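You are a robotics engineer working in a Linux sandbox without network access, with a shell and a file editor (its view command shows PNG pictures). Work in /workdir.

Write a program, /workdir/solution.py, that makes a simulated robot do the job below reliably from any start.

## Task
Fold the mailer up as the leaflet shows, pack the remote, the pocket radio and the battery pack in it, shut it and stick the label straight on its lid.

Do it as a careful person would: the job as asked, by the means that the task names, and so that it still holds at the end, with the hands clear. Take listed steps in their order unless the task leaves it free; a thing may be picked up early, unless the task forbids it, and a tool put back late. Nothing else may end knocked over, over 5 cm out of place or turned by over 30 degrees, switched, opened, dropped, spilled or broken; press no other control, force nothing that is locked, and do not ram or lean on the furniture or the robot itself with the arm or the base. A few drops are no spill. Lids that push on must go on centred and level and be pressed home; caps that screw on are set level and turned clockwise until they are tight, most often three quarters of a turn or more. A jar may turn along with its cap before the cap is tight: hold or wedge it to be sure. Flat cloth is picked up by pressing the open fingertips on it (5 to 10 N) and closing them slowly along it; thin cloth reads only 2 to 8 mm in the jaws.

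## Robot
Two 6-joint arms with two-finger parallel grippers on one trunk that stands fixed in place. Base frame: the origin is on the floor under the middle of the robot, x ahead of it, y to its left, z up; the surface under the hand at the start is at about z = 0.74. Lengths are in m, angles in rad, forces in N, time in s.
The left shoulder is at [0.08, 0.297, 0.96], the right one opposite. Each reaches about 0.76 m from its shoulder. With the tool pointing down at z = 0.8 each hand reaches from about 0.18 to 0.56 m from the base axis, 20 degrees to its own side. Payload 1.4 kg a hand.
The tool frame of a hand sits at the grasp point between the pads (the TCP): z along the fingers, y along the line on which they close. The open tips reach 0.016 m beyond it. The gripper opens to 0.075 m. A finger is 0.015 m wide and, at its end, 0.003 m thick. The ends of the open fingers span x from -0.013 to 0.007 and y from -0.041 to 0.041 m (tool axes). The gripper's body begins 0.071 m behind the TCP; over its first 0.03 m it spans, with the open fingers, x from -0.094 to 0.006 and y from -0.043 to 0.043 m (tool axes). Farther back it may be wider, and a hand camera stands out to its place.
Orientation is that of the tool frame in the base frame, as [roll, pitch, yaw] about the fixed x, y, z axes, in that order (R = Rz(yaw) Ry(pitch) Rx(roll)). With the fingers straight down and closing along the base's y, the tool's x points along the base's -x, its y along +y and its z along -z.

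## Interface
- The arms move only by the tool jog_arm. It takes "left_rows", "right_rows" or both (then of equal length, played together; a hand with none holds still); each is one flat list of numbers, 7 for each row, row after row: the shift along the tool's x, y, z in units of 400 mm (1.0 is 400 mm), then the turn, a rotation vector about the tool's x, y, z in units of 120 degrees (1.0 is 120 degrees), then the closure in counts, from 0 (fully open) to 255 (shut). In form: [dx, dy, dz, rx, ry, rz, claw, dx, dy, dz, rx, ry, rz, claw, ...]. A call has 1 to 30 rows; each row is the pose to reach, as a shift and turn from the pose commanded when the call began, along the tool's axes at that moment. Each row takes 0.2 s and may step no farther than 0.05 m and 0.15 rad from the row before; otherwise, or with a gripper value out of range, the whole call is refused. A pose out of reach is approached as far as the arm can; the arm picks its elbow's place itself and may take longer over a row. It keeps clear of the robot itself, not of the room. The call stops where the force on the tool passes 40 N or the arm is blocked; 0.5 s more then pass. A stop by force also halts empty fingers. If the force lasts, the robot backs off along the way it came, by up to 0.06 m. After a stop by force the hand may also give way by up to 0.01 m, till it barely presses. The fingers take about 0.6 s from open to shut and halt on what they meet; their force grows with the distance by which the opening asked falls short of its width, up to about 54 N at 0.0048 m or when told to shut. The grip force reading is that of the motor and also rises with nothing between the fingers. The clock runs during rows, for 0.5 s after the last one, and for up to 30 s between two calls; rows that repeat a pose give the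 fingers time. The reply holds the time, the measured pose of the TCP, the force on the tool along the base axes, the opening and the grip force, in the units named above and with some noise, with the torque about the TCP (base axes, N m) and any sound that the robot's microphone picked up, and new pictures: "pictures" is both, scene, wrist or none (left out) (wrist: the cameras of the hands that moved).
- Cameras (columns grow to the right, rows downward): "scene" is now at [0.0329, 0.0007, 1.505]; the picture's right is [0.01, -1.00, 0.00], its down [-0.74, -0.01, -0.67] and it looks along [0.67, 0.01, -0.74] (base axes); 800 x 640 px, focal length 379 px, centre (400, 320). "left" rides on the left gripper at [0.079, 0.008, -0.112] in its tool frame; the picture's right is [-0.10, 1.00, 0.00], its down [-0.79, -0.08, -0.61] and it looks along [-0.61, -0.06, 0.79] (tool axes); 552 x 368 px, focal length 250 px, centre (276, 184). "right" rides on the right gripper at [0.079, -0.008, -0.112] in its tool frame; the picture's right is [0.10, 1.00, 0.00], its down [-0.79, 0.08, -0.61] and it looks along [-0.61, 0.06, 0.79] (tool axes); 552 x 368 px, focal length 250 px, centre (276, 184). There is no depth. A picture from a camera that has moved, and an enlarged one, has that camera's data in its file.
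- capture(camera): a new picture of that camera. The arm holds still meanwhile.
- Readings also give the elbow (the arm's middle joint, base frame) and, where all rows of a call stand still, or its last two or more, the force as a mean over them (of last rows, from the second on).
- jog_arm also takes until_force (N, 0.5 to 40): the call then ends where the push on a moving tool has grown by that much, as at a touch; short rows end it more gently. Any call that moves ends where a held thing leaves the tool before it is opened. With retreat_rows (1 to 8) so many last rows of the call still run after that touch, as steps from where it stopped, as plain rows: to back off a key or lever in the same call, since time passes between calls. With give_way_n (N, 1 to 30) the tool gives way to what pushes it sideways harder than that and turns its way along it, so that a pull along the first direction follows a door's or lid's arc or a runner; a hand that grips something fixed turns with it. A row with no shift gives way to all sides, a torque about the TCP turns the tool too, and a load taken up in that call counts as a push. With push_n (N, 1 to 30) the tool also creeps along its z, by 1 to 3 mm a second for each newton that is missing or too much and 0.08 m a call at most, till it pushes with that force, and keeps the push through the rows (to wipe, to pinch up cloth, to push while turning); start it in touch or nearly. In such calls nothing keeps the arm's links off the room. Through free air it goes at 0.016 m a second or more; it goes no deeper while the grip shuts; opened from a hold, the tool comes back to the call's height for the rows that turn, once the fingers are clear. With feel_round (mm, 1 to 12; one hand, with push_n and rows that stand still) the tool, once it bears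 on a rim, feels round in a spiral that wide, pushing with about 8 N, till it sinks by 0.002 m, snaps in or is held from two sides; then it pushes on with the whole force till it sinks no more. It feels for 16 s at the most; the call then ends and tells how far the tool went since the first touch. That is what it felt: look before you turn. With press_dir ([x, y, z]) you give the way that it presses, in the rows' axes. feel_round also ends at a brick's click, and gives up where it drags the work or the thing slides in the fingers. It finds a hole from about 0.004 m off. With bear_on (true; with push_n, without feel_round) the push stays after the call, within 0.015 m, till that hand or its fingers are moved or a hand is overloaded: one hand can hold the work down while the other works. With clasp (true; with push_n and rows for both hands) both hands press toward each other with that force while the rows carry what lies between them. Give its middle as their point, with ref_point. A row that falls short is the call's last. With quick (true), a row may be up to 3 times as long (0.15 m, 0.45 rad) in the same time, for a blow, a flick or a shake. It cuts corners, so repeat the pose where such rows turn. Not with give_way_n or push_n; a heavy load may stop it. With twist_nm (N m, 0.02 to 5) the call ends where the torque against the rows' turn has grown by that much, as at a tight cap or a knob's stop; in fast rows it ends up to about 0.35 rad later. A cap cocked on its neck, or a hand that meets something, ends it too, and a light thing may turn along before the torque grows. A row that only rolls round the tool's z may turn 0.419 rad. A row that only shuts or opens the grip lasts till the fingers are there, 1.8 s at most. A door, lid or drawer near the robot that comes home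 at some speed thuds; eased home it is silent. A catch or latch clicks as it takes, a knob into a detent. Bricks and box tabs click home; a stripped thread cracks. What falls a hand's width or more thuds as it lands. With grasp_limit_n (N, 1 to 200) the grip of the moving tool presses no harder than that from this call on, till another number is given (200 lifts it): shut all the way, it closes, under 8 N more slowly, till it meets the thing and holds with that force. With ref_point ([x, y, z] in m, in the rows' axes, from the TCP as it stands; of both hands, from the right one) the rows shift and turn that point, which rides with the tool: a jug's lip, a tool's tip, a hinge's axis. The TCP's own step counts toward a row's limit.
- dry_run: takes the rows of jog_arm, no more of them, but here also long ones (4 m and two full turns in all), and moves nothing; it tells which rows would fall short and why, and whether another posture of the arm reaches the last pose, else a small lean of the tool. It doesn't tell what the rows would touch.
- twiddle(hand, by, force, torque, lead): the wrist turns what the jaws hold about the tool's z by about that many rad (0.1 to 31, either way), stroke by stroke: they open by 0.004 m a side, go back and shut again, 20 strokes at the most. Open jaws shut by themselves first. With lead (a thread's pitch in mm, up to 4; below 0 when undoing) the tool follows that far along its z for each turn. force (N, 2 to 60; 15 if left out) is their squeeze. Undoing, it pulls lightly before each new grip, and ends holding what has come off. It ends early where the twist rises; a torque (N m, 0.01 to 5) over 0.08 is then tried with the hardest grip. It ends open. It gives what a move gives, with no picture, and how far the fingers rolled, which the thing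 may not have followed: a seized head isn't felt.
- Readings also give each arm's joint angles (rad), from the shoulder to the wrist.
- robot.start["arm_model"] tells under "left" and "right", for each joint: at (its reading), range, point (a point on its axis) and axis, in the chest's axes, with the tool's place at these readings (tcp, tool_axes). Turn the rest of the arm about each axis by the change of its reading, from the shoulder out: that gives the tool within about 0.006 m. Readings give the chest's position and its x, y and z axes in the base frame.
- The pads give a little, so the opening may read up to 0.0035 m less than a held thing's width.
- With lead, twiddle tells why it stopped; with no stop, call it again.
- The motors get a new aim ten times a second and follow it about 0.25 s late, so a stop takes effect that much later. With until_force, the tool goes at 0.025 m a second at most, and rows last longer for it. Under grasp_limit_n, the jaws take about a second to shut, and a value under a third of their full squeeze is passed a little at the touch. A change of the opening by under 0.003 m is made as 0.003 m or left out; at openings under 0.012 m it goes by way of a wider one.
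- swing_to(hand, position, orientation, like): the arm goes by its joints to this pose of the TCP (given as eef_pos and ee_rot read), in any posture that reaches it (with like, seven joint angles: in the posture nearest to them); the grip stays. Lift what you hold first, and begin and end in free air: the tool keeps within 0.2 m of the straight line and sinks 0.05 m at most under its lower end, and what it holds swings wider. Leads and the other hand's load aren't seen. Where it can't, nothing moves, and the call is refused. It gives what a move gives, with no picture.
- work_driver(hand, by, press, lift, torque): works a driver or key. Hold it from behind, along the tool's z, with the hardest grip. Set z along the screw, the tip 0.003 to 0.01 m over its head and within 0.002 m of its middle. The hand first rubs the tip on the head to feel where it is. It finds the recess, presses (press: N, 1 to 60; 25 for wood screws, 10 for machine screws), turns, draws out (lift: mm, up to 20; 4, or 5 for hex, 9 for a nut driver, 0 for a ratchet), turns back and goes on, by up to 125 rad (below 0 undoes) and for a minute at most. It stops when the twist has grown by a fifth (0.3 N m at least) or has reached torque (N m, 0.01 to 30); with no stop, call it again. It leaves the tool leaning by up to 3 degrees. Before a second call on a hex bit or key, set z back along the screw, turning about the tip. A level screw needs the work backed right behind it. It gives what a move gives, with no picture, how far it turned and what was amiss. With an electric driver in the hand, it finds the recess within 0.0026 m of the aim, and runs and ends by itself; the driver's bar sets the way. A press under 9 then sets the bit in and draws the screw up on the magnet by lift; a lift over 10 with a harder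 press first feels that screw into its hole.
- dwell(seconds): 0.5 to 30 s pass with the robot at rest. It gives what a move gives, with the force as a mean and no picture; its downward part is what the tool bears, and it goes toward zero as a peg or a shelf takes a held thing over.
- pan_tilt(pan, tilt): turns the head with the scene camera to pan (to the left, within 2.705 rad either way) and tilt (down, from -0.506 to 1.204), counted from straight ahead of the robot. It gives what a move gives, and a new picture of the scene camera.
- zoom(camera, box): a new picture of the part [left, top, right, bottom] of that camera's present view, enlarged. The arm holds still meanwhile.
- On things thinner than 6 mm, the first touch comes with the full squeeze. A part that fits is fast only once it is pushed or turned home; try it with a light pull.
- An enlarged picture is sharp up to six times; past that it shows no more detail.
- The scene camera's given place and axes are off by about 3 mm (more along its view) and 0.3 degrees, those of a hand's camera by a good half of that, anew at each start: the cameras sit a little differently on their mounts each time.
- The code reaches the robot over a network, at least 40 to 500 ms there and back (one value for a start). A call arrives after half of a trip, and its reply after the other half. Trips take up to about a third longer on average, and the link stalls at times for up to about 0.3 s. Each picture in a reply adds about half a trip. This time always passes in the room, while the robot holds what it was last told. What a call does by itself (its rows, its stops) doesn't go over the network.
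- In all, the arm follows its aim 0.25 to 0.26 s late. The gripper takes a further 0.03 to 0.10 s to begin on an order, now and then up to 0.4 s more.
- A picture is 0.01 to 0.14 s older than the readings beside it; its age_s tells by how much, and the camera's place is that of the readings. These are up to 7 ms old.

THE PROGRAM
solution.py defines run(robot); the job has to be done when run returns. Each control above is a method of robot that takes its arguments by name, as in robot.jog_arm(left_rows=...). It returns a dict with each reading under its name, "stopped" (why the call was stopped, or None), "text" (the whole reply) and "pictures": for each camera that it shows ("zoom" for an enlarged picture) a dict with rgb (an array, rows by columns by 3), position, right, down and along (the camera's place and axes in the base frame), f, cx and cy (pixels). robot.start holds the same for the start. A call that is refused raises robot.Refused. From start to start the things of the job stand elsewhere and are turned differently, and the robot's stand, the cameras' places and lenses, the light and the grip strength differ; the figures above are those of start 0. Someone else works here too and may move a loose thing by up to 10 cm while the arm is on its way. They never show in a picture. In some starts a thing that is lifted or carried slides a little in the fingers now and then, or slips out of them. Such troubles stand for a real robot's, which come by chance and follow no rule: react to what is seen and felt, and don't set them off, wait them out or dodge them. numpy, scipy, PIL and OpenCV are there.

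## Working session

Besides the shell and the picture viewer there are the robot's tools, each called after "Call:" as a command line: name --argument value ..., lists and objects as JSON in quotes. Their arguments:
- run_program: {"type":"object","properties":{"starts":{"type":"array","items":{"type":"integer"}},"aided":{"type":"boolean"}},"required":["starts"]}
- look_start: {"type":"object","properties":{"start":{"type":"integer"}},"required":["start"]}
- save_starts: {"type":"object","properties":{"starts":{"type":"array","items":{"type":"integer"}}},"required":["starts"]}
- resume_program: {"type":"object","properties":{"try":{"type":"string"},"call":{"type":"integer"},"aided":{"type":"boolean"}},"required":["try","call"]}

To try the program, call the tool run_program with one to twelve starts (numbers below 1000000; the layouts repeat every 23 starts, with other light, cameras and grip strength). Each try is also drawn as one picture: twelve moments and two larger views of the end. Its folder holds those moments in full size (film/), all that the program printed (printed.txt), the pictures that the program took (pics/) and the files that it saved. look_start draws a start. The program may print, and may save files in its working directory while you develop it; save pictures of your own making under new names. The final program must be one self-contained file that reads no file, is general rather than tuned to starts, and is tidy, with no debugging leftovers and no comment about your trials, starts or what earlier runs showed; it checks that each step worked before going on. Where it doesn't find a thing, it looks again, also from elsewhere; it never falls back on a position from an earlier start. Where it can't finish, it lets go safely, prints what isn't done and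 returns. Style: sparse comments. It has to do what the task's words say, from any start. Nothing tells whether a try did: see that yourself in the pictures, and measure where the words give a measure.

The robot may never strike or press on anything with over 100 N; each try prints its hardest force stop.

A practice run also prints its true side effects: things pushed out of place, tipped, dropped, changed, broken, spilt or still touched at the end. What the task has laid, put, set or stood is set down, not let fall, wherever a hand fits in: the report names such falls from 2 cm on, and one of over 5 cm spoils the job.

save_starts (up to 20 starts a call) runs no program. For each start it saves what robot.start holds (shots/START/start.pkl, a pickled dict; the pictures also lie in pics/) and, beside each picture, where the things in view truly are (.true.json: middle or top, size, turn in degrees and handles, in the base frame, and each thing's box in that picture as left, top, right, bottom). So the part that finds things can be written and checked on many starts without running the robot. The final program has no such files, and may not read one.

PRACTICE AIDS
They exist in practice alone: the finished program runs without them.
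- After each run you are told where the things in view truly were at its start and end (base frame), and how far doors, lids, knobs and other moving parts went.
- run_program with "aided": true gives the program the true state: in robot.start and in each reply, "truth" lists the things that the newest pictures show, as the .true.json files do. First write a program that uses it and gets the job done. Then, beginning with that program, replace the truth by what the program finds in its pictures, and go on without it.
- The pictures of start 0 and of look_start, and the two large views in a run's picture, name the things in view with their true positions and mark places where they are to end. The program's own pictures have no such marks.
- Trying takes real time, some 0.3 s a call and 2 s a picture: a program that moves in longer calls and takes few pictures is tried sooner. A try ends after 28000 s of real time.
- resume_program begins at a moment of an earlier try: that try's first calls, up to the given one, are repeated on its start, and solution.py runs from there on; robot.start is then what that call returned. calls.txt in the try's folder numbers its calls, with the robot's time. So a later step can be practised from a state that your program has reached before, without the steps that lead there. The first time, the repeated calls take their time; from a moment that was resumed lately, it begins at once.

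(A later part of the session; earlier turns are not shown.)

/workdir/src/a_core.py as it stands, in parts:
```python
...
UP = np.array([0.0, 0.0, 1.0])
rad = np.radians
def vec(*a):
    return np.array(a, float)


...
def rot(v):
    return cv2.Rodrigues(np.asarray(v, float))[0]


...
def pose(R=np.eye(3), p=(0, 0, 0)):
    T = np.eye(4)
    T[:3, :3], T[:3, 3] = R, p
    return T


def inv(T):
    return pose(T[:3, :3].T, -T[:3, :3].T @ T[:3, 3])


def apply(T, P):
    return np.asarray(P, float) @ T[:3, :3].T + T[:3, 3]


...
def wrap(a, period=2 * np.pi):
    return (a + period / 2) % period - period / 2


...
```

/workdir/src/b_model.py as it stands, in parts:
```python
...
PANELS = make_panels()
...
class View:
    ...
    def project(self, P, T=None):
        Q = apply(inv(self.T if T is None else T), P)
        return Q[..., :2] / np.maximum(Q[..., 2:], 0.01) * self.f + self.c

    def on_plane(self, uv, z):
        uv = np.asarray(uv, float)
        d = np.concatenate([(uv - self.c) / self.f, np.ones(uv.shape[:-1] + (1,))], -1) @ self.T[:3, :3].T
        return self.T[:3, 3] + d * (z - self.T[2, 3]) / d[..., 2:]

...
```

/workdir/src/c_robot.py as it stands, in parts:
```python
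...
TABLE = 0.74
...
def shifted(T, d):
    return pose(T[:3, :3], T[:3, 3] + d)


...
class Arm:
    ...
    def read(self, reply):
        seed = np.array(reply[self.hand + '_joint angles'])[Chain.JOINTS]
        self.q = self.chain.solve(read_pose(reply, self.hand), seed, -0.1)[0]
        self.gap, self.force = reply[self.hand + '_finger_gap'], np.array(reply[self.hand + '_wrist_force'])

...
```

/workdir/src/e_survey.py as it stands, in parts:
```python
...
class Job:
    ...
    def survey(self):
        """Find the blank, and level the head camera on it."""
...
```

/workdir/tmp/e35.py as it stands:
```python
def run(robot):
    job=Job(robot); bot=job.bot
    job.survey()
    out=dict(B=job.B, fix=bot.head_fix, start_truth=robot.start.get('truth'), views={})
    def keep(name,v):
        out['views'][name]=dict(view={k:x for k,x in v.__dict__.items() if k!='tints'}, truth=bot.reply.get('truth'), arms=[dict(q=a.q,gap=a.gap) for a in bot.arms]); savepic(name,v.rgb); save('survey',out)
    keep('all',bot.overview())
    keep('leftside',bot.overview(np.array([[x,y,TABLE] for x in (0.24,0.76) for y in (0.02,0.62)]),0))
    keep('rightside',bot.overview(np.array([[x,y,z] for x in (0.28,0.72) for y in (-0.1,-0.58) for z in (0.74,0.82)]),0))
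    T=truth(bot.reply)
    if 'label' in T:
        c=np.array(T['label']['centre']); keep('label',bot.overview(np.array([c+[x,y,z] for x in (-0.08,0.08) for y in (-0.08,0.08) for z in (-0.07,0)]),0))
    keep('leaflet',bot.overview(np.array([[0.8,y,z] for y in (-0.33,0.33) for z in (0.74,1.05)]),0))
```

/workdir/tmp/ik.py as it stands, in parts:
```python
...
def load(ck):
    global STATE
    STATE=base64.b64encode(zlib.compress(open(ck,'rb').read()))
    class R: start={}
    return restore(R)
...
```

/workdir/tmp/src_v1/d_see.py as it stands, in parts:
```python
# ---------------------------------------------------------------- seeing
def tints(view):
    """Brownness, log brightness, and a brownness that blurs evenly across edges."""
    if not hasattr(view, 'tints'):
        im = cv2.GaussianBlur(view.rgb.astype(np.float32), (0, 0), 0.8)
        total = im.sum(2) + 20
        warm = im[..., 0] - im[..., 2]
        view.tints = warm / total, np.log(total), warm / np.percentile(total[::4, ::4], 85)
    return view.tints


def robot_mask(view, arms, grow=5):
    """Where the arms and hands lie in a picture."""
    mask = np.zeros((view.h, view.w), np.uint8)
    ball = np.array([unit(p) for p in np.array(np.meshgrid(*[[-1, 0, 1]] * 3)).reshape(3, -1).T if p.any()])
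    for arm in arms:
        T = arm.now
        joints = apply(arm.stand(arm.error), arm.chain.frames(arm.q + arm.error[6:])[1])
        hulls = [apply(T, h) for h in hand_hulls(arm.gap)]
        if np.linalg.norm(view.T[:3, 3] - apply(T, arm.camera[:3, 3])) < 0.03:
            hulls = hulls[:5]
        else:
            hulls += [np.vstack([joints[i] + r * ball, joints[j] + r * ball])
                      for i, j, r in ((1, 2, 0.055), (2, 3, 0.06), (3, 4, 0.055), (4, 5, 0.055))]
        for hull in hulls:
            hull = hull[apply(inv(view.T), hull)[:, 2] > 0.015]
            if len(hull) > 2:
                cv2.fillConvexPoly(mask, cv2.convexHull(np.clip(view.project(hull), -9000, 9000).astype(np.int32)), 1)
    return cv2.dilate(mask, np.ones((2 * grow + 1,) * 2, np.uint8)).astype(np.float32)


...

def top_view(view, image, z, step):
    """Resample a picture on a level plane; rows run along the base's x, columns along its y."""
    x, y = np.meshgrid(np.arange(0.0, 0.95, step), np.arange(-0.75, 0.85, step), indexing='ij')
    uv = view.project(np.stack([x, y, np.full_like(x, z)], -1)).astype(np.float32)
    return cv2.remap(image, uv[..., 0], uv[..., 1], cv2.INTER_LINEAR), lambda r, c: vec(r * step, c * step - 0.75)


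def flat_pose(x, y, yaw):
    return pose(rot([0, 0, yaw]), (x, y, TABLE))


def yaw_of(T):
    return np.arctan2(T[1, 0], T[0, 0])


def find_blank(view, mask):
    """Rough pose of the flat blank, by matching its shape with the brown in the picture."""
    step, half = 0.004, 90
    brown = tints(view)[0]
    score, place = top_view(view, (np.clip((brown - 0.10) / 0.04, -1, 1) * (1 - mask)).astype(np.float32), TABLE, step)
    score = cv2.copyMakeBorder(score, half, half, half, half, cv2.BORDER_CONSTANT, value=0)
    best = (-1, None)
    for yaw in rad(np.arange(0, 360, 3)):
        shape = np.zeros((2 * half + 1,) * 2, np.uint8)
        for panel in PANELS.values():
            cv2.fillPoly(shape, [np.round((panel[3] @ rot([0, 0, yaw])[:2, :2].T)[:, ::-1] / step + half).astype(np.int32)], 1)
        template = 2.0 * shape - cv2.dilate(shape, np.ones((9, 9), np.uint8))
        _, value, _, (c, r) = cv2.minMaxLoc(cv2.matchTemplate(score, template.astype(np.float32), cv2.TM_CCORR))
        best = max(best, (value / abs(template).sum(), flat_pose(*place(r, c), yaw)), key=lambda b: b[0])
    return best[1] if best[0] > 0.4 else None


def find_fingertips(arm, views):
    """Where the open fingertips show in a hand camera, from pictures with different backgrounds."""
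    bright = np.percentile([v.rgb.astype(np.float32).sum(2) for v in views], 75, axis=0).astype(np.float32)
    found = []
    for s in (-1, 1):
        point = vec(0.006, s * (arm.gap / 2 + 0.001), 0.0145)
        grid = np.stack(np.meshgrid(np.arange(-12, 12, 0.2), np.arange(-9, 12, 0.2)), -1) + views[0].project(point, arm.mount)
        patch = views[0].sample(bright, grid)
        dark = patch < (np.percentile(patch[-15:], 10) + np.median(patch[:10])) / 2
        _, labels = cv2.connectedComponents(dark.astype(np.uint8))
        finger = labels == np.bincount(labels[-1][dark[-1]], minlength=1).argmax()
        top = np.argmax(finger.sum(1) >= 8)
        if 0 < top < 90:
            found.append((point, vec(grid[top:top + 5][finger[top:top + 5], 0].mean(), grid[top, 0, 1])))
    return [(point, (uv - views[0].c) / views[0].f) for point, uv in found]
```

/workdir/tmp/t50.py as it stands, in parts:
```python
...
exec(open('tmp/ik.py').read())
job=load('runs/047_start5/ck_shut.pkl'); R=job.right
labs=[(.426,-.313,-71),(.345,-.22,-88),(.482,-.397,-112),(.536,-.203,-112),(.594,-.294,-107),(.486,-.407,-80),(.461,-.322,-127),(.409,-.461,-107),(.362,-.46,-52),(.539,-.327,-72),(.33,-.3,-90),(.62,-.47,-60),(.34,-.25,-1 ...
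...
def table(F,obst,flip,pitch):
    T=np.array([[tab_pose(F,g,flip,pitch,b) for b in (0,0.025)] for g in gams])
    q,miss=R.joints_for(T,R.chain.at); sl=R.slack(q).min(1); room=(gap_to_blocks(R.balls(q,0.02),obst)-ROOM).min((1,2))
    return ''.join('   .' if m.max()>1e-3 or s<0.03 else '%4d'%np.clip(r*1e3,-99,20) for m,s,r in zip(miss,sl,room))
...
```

View /workdir/tmp/v.png

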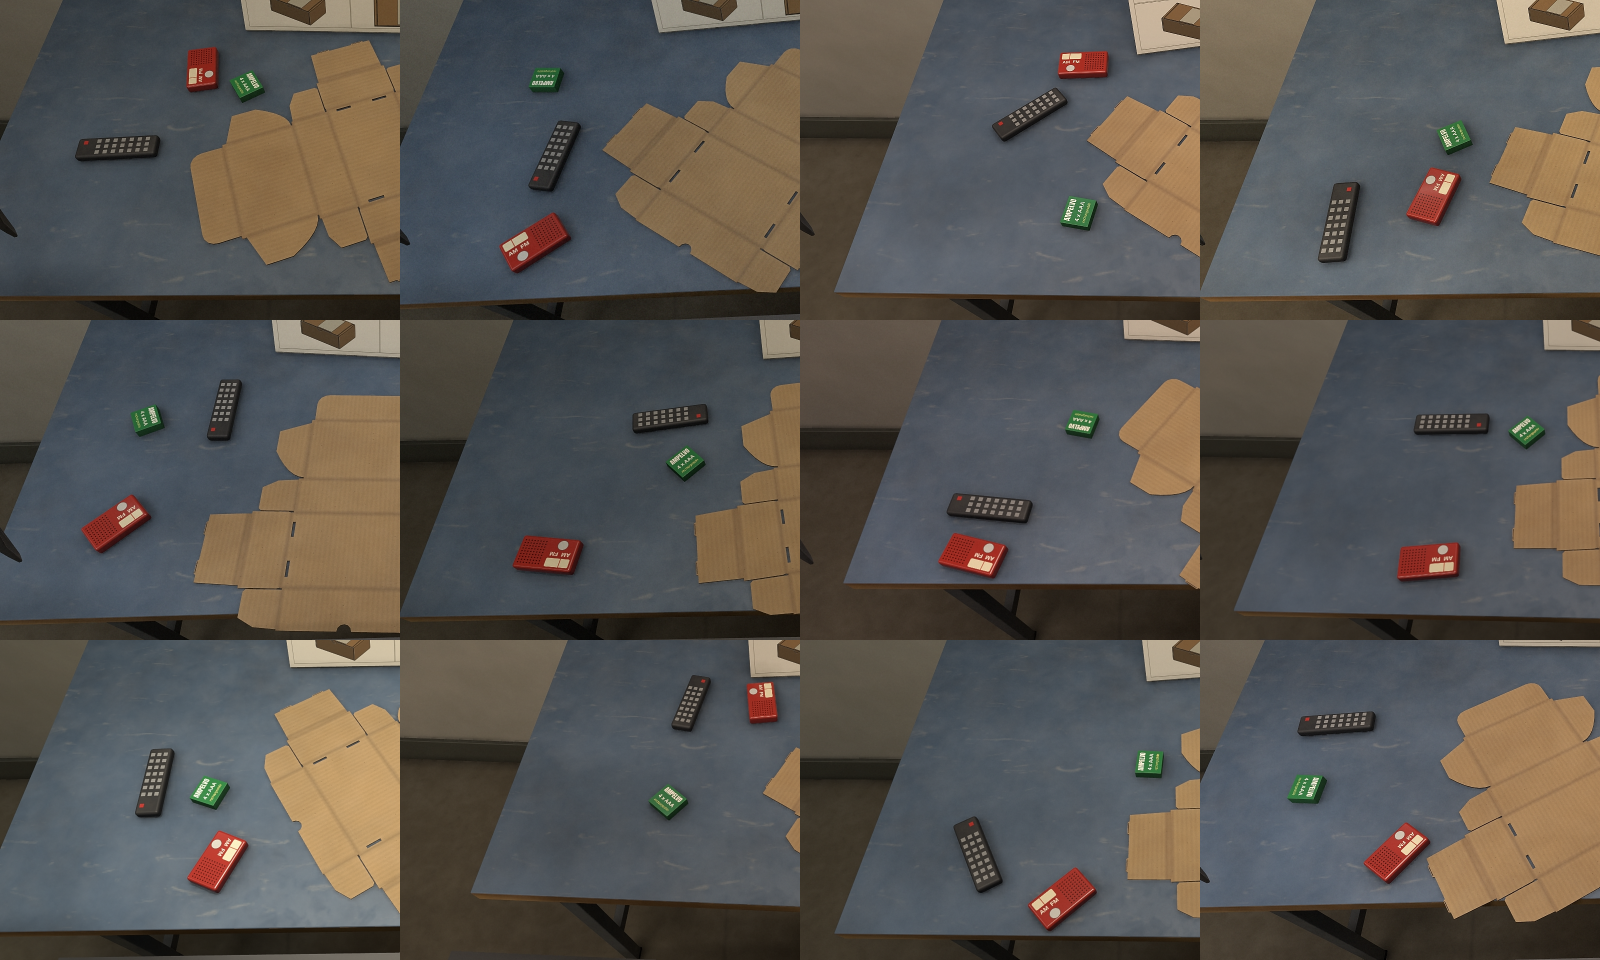

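```bash
cd /workdir; for r in runs/0{29,3?,4?,50}_start5; do echo -n "$(basename $r):$(ls $r/snap*.pkl 2>/dev/null | wc -l) "; done; echo; python3 - <<'EOF'
import pickle,numpy as np,cv2
S=[]
import glob,re
for run,idx in (('033',(0,1)),('038',(0,1,2,3,4,5,6,7)),('040',(0,1,2,3,4,5)),('047',(0,1,2,3))):
    for i in idx:
        try: d=pickle.load(open(f'/workdir/runs/{run}_start5/snap{i}.pkl','rb'))
        except Exception as e: continue
        im=cv2.resize(d['view']['rgb'],(320,256),interpolation=cv2.INTER_AREA); cv2.putText(im,f'{run}.{i}',(5,20),0,0.6,(255,255,0),2); S.append(im)
S+=[0*S[0]]*(-len(S)%5)
cv2.imwrite('/workdir/tmp/v.png',np.vstack([np.hstack(S[i:i+5]) for i in range(0,len(S),5)])[...,::-1])
print(d['view'].keys(), d['view']['rgb'].shape)
EOF
```

```text
029_start5:3 030_start5:2 031_start5:3 032_start5:0 033_start5:5 034_start5:10 035_start5:3 036_start5:3 037_start5:12 038_start5:12 039_start5:2 040_start5:6 041_start5:2 042_start5:3 043_start5:4 044_start5:7 045_start5:1 046_start5:1 047_start5:7 048_start5:0 049_start5:8 050_start5:18 
dict_keys(['rgb', 'f', 'c', 'T', 'h', 'w']) (640, 800, 3)
```

View /workdir/tmp/v.png

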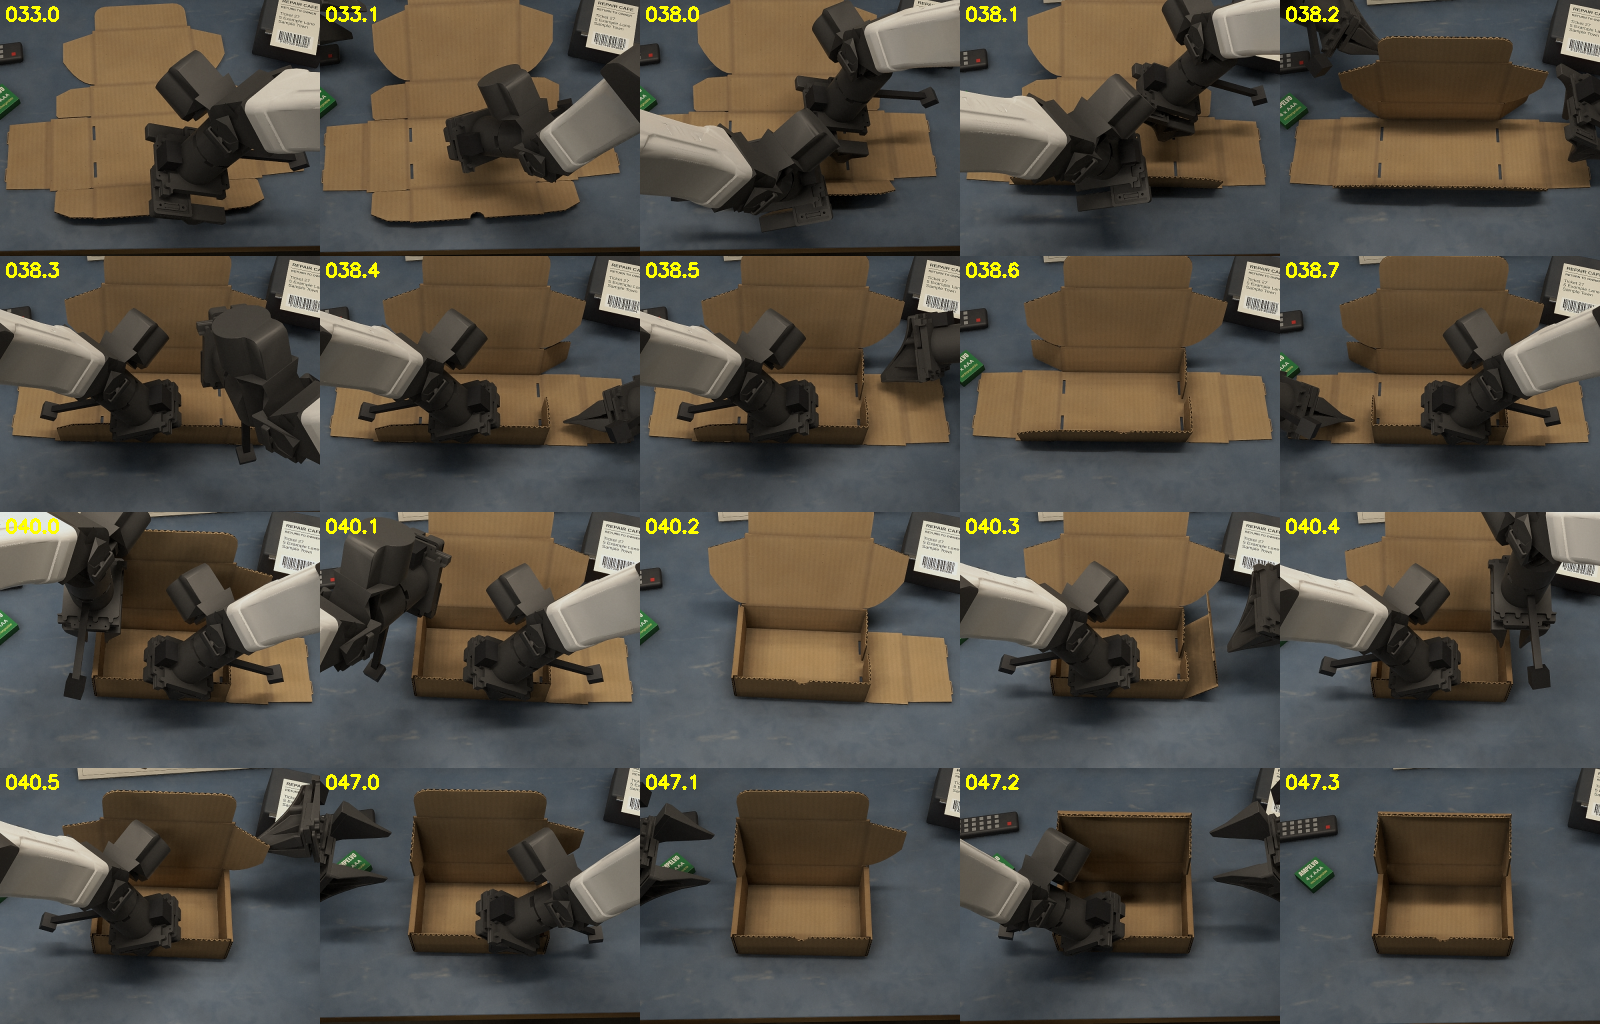

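```bash
cd /workdir; cat > tmp/lib.py <<'EOF'
import glob,pickle,sys,time
exec(''.join(open(f).read() for f in sorted(glob.glob('/workdir/src/[a-w]_*.py'))))
np.set_printoptions(precision=4,suppress=True,linewidth=170)
def mk(cls,d):
    o=cls.__new__(cls); o.__dict__.update(d); return o
def sheet(ims,cols,size,name='/workdir/tmp/v.png'):
    S=[cv2.resize(np.ascontiguousarray(i),size,interpolation=cv2.INTER_AREA) for i in ims]; S=[s if s.ndim==3 else np.dstack([s]*3) for s in S]; S+=[0*S[0]]*(-len(S)%cols)
    cv2.imwrite(name,np.vstack([np.hstack(S[i:i+cols]) for i in range(0,len(S),cols)])[...,::-1])
EOF
cat > tmp/t60.py <<'EOF'
exec(open('/workdir/tmp/lib.py').read())
ims=[]
for s in range(12):
    d=pickle.load(open(f'runs/048_start{s}/survey.pkl','rb'))
    v=mk(View,d['views']['all']['view'])
    T={t['name']:t for w in d['views'].values() for t in w['truth'] or []}
    im=cv2.GaussianBlur(v.rgb.astype(np.float32),(0,0),0.8)
    def col(t,dx=0,dy=0,z=None):
        p=apply(pose(rot([0,0,rad(t['yaw'])]),t['centre']),[dx,dy,t['size'][2]/2 if z is None else z]); u=v.project(p).round().astype(int); c=im[u[1],u[0]]
        return '%3d %5.2f %5.2f'%(c.sum(),(c[0]-c[2])/(c.sum()+20),(2*c[1]-c[0]-c[2])/(c.sum()+20))
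    print(s,'rem',col(T['remote'],-0.06,0.01),'|rad',col(T['pocket radio'],0,0.022),'|bat',col(T['battery pack'],0.0,0.02),'|card',col(T['mailer'],0,0,0),'|tab',col(T['remote'],0,0.04,-0.008),'|lab',col(T['label'],0.03,0,0),'|feed',col(T['label'],0.05,0.03,0))
    top,_=top_view(v,v.rgb,TABLE,0.004); ims.append(top[::-1,::-1])
print(d['views']['all']['arms'][0].keys())
sheet(ims,4,(400,238))
EOF
python3 tmp/t60.py
```

```text
0 rem 202  0.24 -0.19 |rad 229  0.42 -0.28 |bat 209 -0.02  0.25 |card 374  0.20  0.03 |tab 265 -0.04  0.01 |lab 606  0.06  0.02 |feed 170  0.02  0.01
1 rem 177  0.18 -0.15 |rad 247  0.14 -0.16 |bat 459  0.01  0.10 |card 349  0.16  0.02 |tab 250 -0.10 -0.00 |lab 608  0.03  0.01 |feed 195 -0.02 -0.00
2 rem 176  0.00 -0.02 |rad 289  0.16 -0.13 |bat 275 -0.03  0.13 |card 435  0.20  0.01 |tab 297 -0.05 -0.01 |lab 717  0.04  0.02 |feed 206  0.02  0.00
3 rem 190  0.03  0.00 |rad 317  0.31 -0.22 |bat 393  0.04  0.18 |card 419  0.20  0.02 |tab 281 -0.04  0.00 |lab 697  0.06  0.02 |feed 207  0.03 -0.00
4 rem 150  0.02 -0.02 |rad 231  0.43 -0.36 |bat 517  0.02  0.10 |card 371  0.18  0.02 |tab 255 -0.08 -0.01 |lab 673  0.04  0.01 |feed 188  0.00 -0.00
5 rem 154  0.08 -0.03 |rad 211  0.42 -0.33 |bat 362  0.03  0.13 |card 344  0.19  0.03 |tab 238 -0.05  0.01 |lab 608  0.05  0.02 |feed 168  0.02  0.01
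6 rem 179  0.13 -0.12 |rad 253  0.45 -0.36 |bat 450  0.04  0.13 |card 407  0.20  0.01 |tab 278 -0.05 -0.01 |lab 650  0.07  0.01 |feed 191  0.02 -0.00
7 rem 185  0.19 -0.15 |rad 209  0.47 -0.40 |bat 246 -0.05  0.01 |card 382  0.20  0.01 |tab 234 -0.05 -0.01 |lab 537  0.07  0.01 |feed 174  0.02 -0.00
8 rem 104  0.02  0.01 |rad 124  0.39 -0.34 |bat 642  0.03  0.08 |card 477  0.18  0.03 |tab 308 -0.06  0.01 |lab 441  0.03  0.02 |feed 192 -0.00  0.01
9 rem 161  0.01 -0.02 |rad 214  0.14 -0.13 |bat 223 -0.04  0.07 |card 385  0.21  0.01 |tab 261 -0.04  0.00 |lab 635  0.07  0.01 |feed 175  0.01  0.00
10 rem 253 -0.04  0.00 |rad 302  0.00 -0.05 |bat 284 -0.03  0.12 |card 426  0.19  0.02 |tab 262 -0.05  0.00 |lab 564  0.07  0.02 |feed 194  0.02  0.01
11 rem 177  0.11 -0.10 |rad 448  0.19 -0.09 |bat 266 -0.01  0.31 |card 425  0.19  0.01 |tab 291 -0.06 -0.01 |lab 696  0.06  0.01 |feed 196  0.01 -0.00
dict_keys(['q', 'gap'])
```

View /workdir/tmp/v.png

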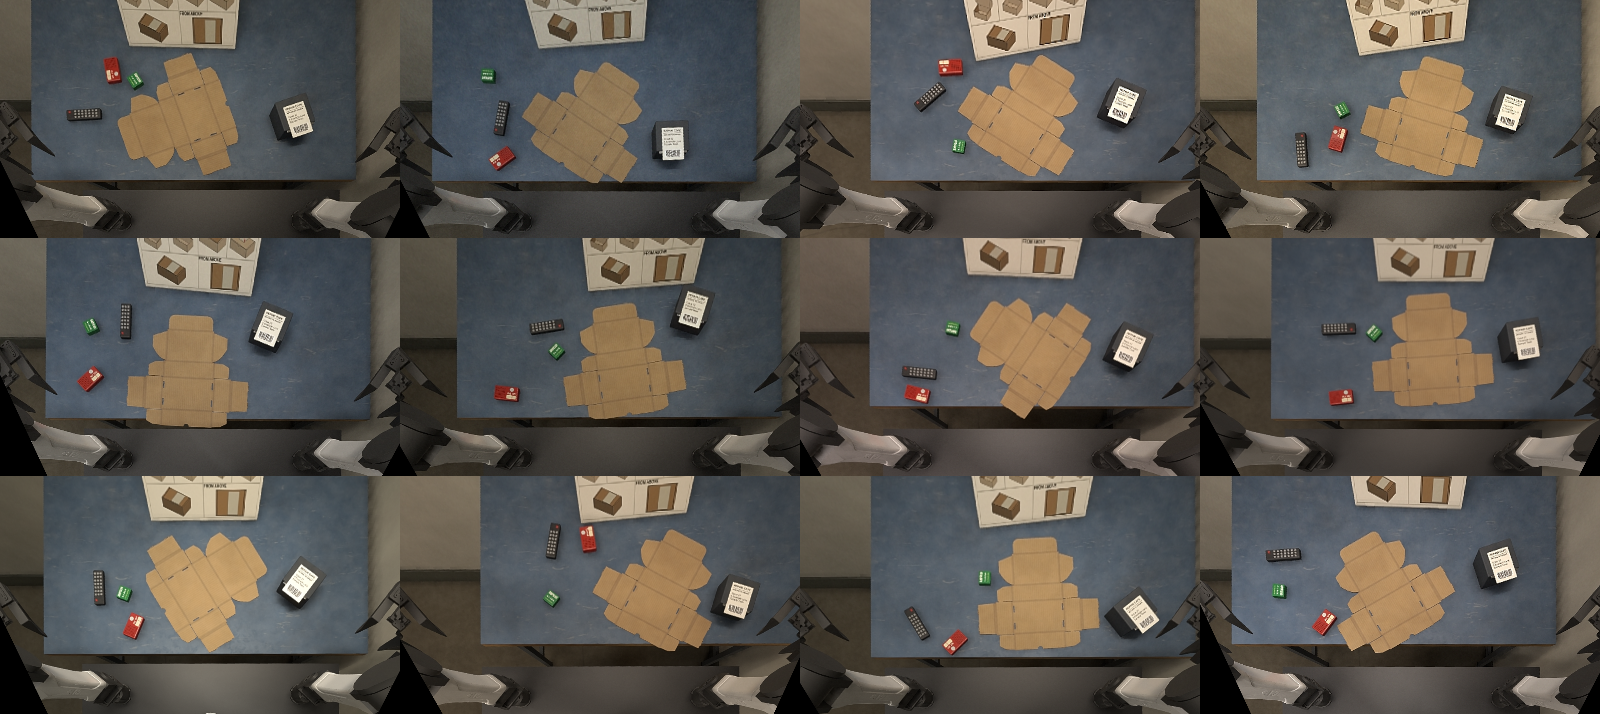

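```bash
cd /workdir; python3 - <<'EOF'
s=open('src/d_see.py').read()
old=s[s.index('def top_view'):s.index('def flat_pose')]
new='''class Plan:
    """A picture resampled on a level plane; rows run along the base's x, columns along its y."""

    def __init__(self, view, z, step, low=(0, -0.85), high=(0.95, 0.85)):
        self.view, self.z, self.step, self.low = view, z, step, vec(*low)
        x, y = np.meshgrid(*[np.arange(a, b, step) for a, b in zip(low, high)], indexing='ij')
        P = np.stack([x, y, np.full_like(x, z)], -1)
        self.uv = np.where(apply(inv(view.T), P)[..., 2:] > 0.02, view.project(P), -9).clip(-9, 9999).astype(np.float32)

    def of(self, image):
        return cv2.remap(image.astype(np.float32), self.uv[..., 0], self.uv[..., 1], cv2.INTER_LINEAR)

    def place(self, cells):
        return np.asarray(cells)[..., ::-1] * self.step + self.low

    def cells(self, P):
        return (self.view.on_plane(self.view.project(P), self.z)[..., :2] - self.low)[..., ::-1] / self.step

    def match(self, score, outlines, yaws, ring):
        """Where and how turned a shape fits best, and how well (1 at best)."""
        half = int((np.linalg.norm(np.vstack(outlines), axis=1).max() + ring) / self.step) + 2
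        score = cv2.copyMakeBorder(score, half, half, half, half, cv2.BORDER_CONSTANT, value=0)
        best = (-1, None)
        for yaw in yaws:
            shape = np.zeros((2 * half + 1,) * 2, np.uint8)
            for outline in outlines:
                cv2.fillPoly(shape, [np.round((outline @ rot([0, 0, yaw])[:2, :2].T)[:, ::-1] / self.step + half).astype(np.int32)], 1)
            template = (2.0 * shape - cv2.dilate(shape, self.disc(2 * ring))).astype(np.float32)
            _, value, _, cell = cv2.minMaxLoc(cv2.matchTemplate(score, template, cv2.TM_CCORR))
            best = max(best, (value / abs(template).sum(), flat_pose(*self.place(cell), yaw)), key=lambda b: b[0])
        return best

    def disc(self, size):
        return cv2.getStructuringElement(cv2.MORPH_ELLIPSE, (int(size / self.step) // 2 * 2 + 1,) * 2)


'''
s=s.replace(old,new)
old=s[s.index('def find_blank'):s.index('def find_fingertips')]
new='''def find_blank(view, mask):
    """Rough pose of the flat blank, by matching its shape with the brown in the picture."""
    plan = Plan(view, TABLE, 0.004)
    fit, B = plan.match(plan.of(looks_like(view, 'card') * (1 - mask)), [p[3] for p in PANELS.values()], rad(np.arange(0, 360, 3)), 0.016)
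    return B if fit > 0.4 else None


def find_table(view, mask):
    """The lowest and the highest x and y of the table top."""
    plan = Plan(view, TABLE, 0.003)
    blue = cv2.morphologyEx((plan.of(looks_like(view, 'table') * (1 - mask)) > 0).astype(np.uint8), cv2.MORPH_OPEN, plan.disc(0.02))
    blue[:round(0.2 / plan.step)] = 0
    rows, columns = (np.flatnonzero(blue.sum(k) * plan.step > 0.15) for k in (1, 0))
    return plan.place([columns[0], rows[0]]), plan.place([columns[-1], rows[-1]])


def find_leaflet(view):
    """A block that covers the leaflet, which stands at the back of the table."""
    plan = Plan(view, TABLE, 0.003, low=(0.62, -0.5), high=(1, 0.5))
    white = (plan.of(looks_like(view, 'label')) > 0).astype(np.uint8)
    outlines = cv2.findContours(cv2.morphologyEx(white, cv2.MORPH_OPEN, plan.disc(0.012)), cv2.RETR_EXTERNAL, cv2.CHAIN_APPROX_SIMPLE)[0]
    hull = plan.place(cv2.convexHull(max(outlines, key=cv2.contourArea))[:, 0]) if outlines else np.zeros((1, 2))
    if np.ptp(hull[:, 1]) < 0.25:
        return None
    a, b = min(zip(hull, np.roll(hull, 1, 0)), key=lambda e: e[0][0] + e[1][0] - 5 * min(abs(e[0][1] - e[1][1]), 0.2))
    T = flat_pose(*(a + b) / 2, wrap(np.arctan2(*(b - a)[::-1]) - np.pi / 2, np.pi))
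    across = apply(inv(T), np.c_[hull, hull[:, 0]])[:, 1]
    return T @ pose(p=(0.1, (across.max() + across.min()) / 2, 0.15)), vec(0.1, np.ptp(across) / 2, 0.15)


def climb(score, x, steps, halvings):
    """Pattern search for the highest score."""
    best, moves = score(x), np.vstack([np.diag(steps), -np.diag(steps)])
    for _ in range(halvings):
        for _ in range(12):
            values = [score(x + m) for m in moves]
            if max(values) <= best:
                break
            best, x = max(values), x + moves[np.argmax(values)]
        moves = moves / 2
    return x


def block_corners(size):
    return np.array([(x / 2, y / 2, z) for z in (1, 0) for x, y in ((-1, -1), (1, -1), (1, 1), (-1, 1))]) * size


def find_thing(view, mask, name, low, high, z=TABLE):
    """Pose of the middle of the thing's underside, or None; it is sought between low and high."""
    size = SIZES[name]
    points, evidence = block_corners(size), looks_like(view, name)

    def resampled(step, low, high):
        plan = Plan(view, z + size[2] / 2, step, low, high)
        return plan, cv2.morphologyEx(plan.of(np.where(mask, -1, evidence)), cv2.MORPH_CLOSE, plan.disc(0.011)) * plan.of(1 - mask)
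    plan, score = resampled(0.002, low - 0.02, high + 0.02)
    fit, T = plan.match(score, [points[:4, :2]], rad(np.arange(0, 180, 6)), 0.012)
    if fit < 0.35:
        return None
    plan, score = resampled(0.0005, T[:2, 3] - 0.09, T[:2, 3] + 0.09)

    def placed(x):
        return shifted(flat_pose(*x), (z - TABLE) * UP)

    def covered(x):
        shape = np.zeros(score.shape, np.uint8)
        cv2.fillConvexPoly(shape, cv2.convexHull(np.round(16 * plan.cells(apply(placed(x), points))).astype(np.int32)), 1, shift=4)
        return cv2.mean(score, shape)[0] * cv2.countNonZero(shape)
    return placed(climb(covered, np.r_[T[:2, 3], yaw_of(T)], (0.002, 0.002, 0.04), 4))


'''
s=s.replace(old,new)
s=s.replace('''def robot_mask(view''','''def looks_like(view, name):
    """For each pixel, from -1 to 1, how much it has the colour of this thing."""
    def above(value, level, width):
        return np.clip((value - level) / width, -1, 1)
    brown, light, _ = tints(view)
    r, g, b = cv2.split(cv2.GaussianBlur(view.rgb.astype(np.float32), (0, 0), 0.8))
    red, green = (r - g) / np.exp(light), (g - np.maximum(r, b)) / np.exp(light)
    blue = (brown < np.percentile(brown[::4, ::4], 25)) & (green < 0)
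    brown, light = brown - np.median(brown[blue]), light - np.percentile(light[blue], 70)
    grey = np.minimum(above(brown, 0.042, 0.015), -above(brown, 0.18, 0.03))
    pale = np.minimum(grey, above(light, 0.35, 0.12))
    if name == 'table':
        return -np.maximum(above(brown, 0.05, 0.015), above(light, 0.5, 0.1))
    if name == 'card':
        return np.minimum(above(brown, 0.165, 0.04), -above(red, 0.2, 0.03))
    if name == 'label':
        return pale
    own = {'remote': np.minimum(np.minimum(grey, -above(light, -0.15, 0.12)), -above(green, 0.04, 0.02)),
           'radio': above(red, 0.17, 0.04), 'battery pack': above(green, 0.04, 0.025)}[name]
    return np.maximum(own, np.minimum(pale, 0.2))


def robot_mask(view''')
s=s.replace('''def tints(view):''','''SIZES = {'remote': vec(0.135, 0.04, 0.016), 'radio': vec(0.092, 0.054, 0.018), 'battery pack': vec(0.048, 0.046, 0.016), 'label': vec(0.076, 0.114, 0)}


def tints(view):''')
open('src/d_see.py','w').write(s)
EOF
cat > tmp/t61.py <<'EOF'
exec(open('/workdir/tmp/lib.py').read())
ck=pickle.load(open('runs/047_start5/ck_shut.pkl','rb'))
arms=[mk(Arm,a) for a in ck['arms']]
for a,c in zip(arms,ck['chains']): a.chain=mk(Chain,c)
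ims=[]
for s in range(12):
    d=pickle.load(open(f'runs/048_start{s}/survey.pkl','rb'))
    T={t['name'].replace('pocket ',''):t for w in d['views'].values() for t in w['truth'] or []}
    out=[]
    def get(k):
        w=d['views'][k]; v=mk(View,w['view'])
        for a,b in zip(arms,w['arms']): a.q,a.gap=b['q'],b['gap']
        return v,robot_mask(v,arms)
    v,m=get('all'); t0=time.time()
    lo,hi=find_table(v,m); lf=find_leaflet(v); B=find_blank(v,m)
    off=d['B'][:2,3]-T['mailer']['centre'][:2]
    print(s,'table',lo,hi,'leaflet',lf and (lf[0][:2,3]-0.1*lf[0][:2,0],round(np.degrees(yaw_of(lf[0]))),lf[1][1].round(2)),'off',off*1e3, (B[:2,3]-d['B'][:2,3])*1e3)
    for k,names in (('all',SIZES),('leftside',list(SIZES)[:3]),('label',['label'])):
        v,m=get(k); out=[]
        for n in names:
            F=find_thing(v,m,n,lo,np.minimum(hi,[0.8,1]),0.815 if n=='label' else TABLE)
            t=T[n]; out.append(None if F is None else '%5.1f %5.1f %5.1f'%(*((F[:2,3]-t['centre'][:2]-off)*1e3),wrap(np.degrees(yaw_of(F))-t['yaw'],90 if n[0]=='b' else 180)))
        print('   ',k[:3],*out,sep=' | ')
    if s in (0,1,8):
        v,m=get('all'); ims+=[(127+127*looks_like(v,n)).astype(np.uint8)[150:550] for n in ('table','card','remote','label')]
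print(time.time()-t0)
sheet(ims,4,(400,200))
EOF
python3 tmp/t61.py
```

```text
0 table [ 0.231 -0.574] [0.948 0.722] leaflet (array([0.7623, 0.1447]), -1, np.float64(0.25)) off [-0.2336  2.3453] [ 4.2336 -0.3453]
    | all |   1.2   0.7  -2.7 |   0.7   0.4   4.1 |   0.7   0.4   1.2 |   1.2   0.2  -0.1
    | lef |  -0.3  -1.1  -1.9 |   0.5   0.7   3.3 |   0.2   0.2   0.9
    | lab |   1.2   0.2  -0.7
1 table [ 0.225 -0.577] [0.948 0.719] leaflet (array([0.7706, 0.0922]), 4, np.float64(0.25)) off [-5.1802 -0.379 ] [2.1802 1.379 ]
    | all |  -0.3   1.4   3.4 |   0.7   0.9   2.6 |   2.7   1.6   1.0 |  -0.8   0.4  -0.3
    | lef |  -0.8  -1.6   0.3 |   0.7   0.9   2.6 |   1.7   0.9  -0.4
    | lab |  -0.8   0.4   0.0
2 table [ 0.228 -0.736] [0.948 0.569] leaflet (array([ 0.7512, -0.0976]), 11, np.float64(0.25)) off [-2.5479 -4.2652] [-0.4521 -1.7348]
    | all | -88.0 274.5  42.7 |   1.0   0.3   1.0 |   1.3   0.8   0.3 | 255.5 348.5  22.6
    | lef |  -1.2  -0.7  -0.7 |   0.0   0.3   3.9 |   0.5   0.3   0.3
    | lab |  -0.2   0.3  -0.3
3 table [ 0.231 -0.676] [0.948 0.62 ] leaflet (array([ 0.7601, -0.0142]), 8, np.float64(0.25)) off [-1.472   0.9569] [1.472  1.0431]
    | all |   0.5   1.0   3.1 |  -0.0   0.5  -0.9 |   1.5   1.0  -4.3 |  -0.0  -0.5   0.3
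    | lef |  -1.8   0.0   2.3 |  -0.5   0.5  -0.9 |   0.5   0.5  -1.2
    | lab |  -0.0  -0.5   0.0
4 table [ 0.228 -0.631] [0.948 0.662] leaflet (array([0.7401, 0.0783]), -6, np.float64(0.26)) off [-2.3111 -4.0054] [-0.6889  1.0054]
    | all |   3.3  -1.0   1.3 |   1.3   0.0   0.1 |   2.3   0.5  -0.4 |  -0.9  -1.5  -0.3
    | lef |  -1.2  -1.7   1.0 |   0.3  -0.7   1.6 |   1.8   0.0   0.4
    | lab |  -0.9  -1.5  -0.3
5 table [ 0.234 -0.676] [0.948 0.62 ] leaflet (array([ 0.7559, -0.1487]), 5, np.float64(0.25)) off [2.8847 0.9368] [0.1153 1.0632]
    | all |  -3.4  -0.9  -0.7 |  -1.4  -0.4  -0.7 |   0.6   0.6   3.7 |   1.4   0.1  -0.4
    | lef |  -2.9  -0.4  -0.7 |  -1.6  -0.9  -1.9 |  -0.6   0.1  -0.8
    | lab |   1.4   0.1   0.1
6 table [ 0.279 -0.727] [0.948 0.569] leaflet (array([ 0.796 , -0.0341]), -3, np.float64(0.25)) off [-2.7742  0.5917] [-0.2258 -0.5917]
    | all |   0.5   0.9  -4.6 |   1.0   0.9  -0.3 |   1.8  -0.1  -0.0 |   0.0  -0.1  -0.3
    | lef |  -1.0  -2.6  -0.9 |   0.5  -0.6  -2.0 |   0.3  -0.6  -0.0
    | lab |   0.0  -0.1  -0.3
7 table [ 0.228 -0.733] [0.948 0.563] leaflet (array([ 0.779 , -0.0905]), 0, np.float64(0.25)) off [-4.3687 -5.7653] [1.3687 1.7653]
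    | all |   0.4  -0.7  -3.1 |   0.1   0.8  -0.6 |   2.1   0.5   2.6 |   0.4   0.3   0.3
    | lef |  -0.6  -0.5  -2.0 |   0.4   0.3  -1.7 |   0.9   0.3  -1.4
    | lab |   0.1   0.0  -0.3
8 table [ 0.24  -0.622] [0.948 0.671] leaflet (array([0.7731, 0.0334]), 1, np.float64(0.25)) off [8.0832 4.7522] [3.9168 1.2478]
    | all |  -1.6  -0.0   3.2 |  -0.1   0.2  -1.0 |   1.4  -0.0   1.4 |   0.9   0.2  -0.4
    | lef |  -2.3  -1.3   2.6 |  -0.6  -0.8  -1.0 |   0.7  -0.3  -0.0
    | lab |   0.9  -0.0   0.1
9 table [ 0.279 -0.769] [0.948 0.524] leaflet (array([ 0.785 , -0.1126]), 6, np.float64(0.25)) off [-1.1536  5.5871] [ 1.1536 -1.5871]
    | all | -215.3 -670.3 -12.4 |   1.2   1.4   0.1 |   1.2   1.4   0.0 |   1.4  -0.1  -0.4
    | lef |  -0.6   0.9   1.9 |   1.2   1.4   0.2 |   0.2   1.2  -0.6
    | lab |   1.4  -0.1  -0.1
10 table [ 0.225 -0.733] [0.948 0.563] leaflet (array([ 0.7683, -0.1075]), 6, np.float64(0.25)) off [-3.9021 -4.4882] [0.9021 0.4882]
    | all |  -1.1  -0.5   1.9 |  -1.6  -0.0   3.1 |   0.4  -0.0  -0.0 |   1.4  -0.8   0.3
    | lef |  -0.8  -0.8   0.7 |  -1.1   0.2   1.4 |  -0.6   0.2  -0.0
    | lab |   0.9  -0.8   0.3
11 table [ 0.279 -0.574] [0.948 0.719] leaflet (array([0.8265, 0.0184]), -2, np.float64(0.24)) off [-2.6958  2.4498] [ 1.6958 -1.4498]
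    | all |   1.7  -1.9  -4.3 |  -0.3   0.6  -1.8 |   0.7   1.3  -1.2 |   0.2   0.1  -0.3
    | lef |  -1.3  -2.4  -1.1 |  -0.3   0.1  -1.8 |   0.4   0.6   0.6
    | lab |   0.4   0.1   0.3
0.8856985569000244
```

View /workdir/tmp/v.png

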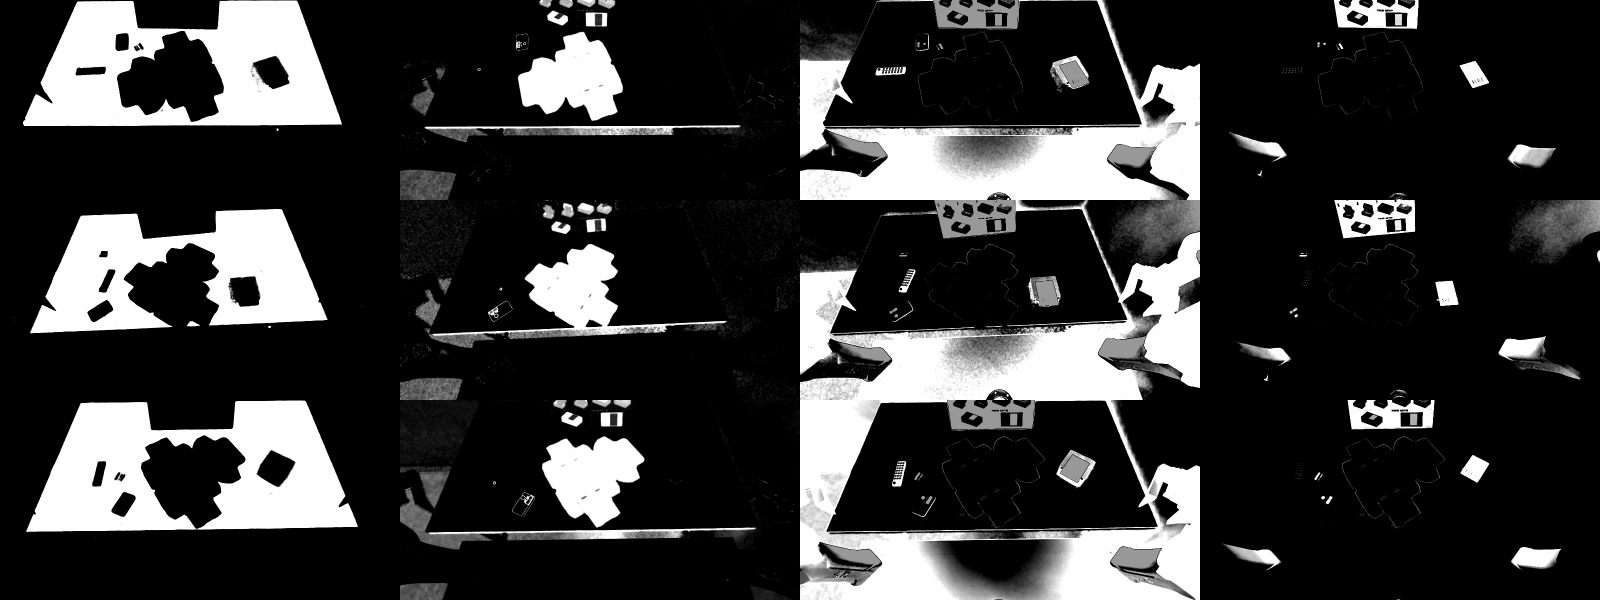

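```bash
cd /workdir; python3 - <<'EOF'
exec(open('/workdir/tmp/lib.py').read())
ims=[]
for run,i in (('040',3),('047',3),('038',7),('047',6)):
    d=pickle.load(open(f'/workdir/runs/{run}_start5/snap{i}.pkl','rb')); v=mk(View,d['view']); print(v.f)
    ims.append(np.clip(v.rgb[40:600,100:800]*1.4,0,255).astype(np.uint8))
sheet(ims,2,(700,560))
EOF
```

```text
1291.5
1275.8
1288.3
1288.3
```

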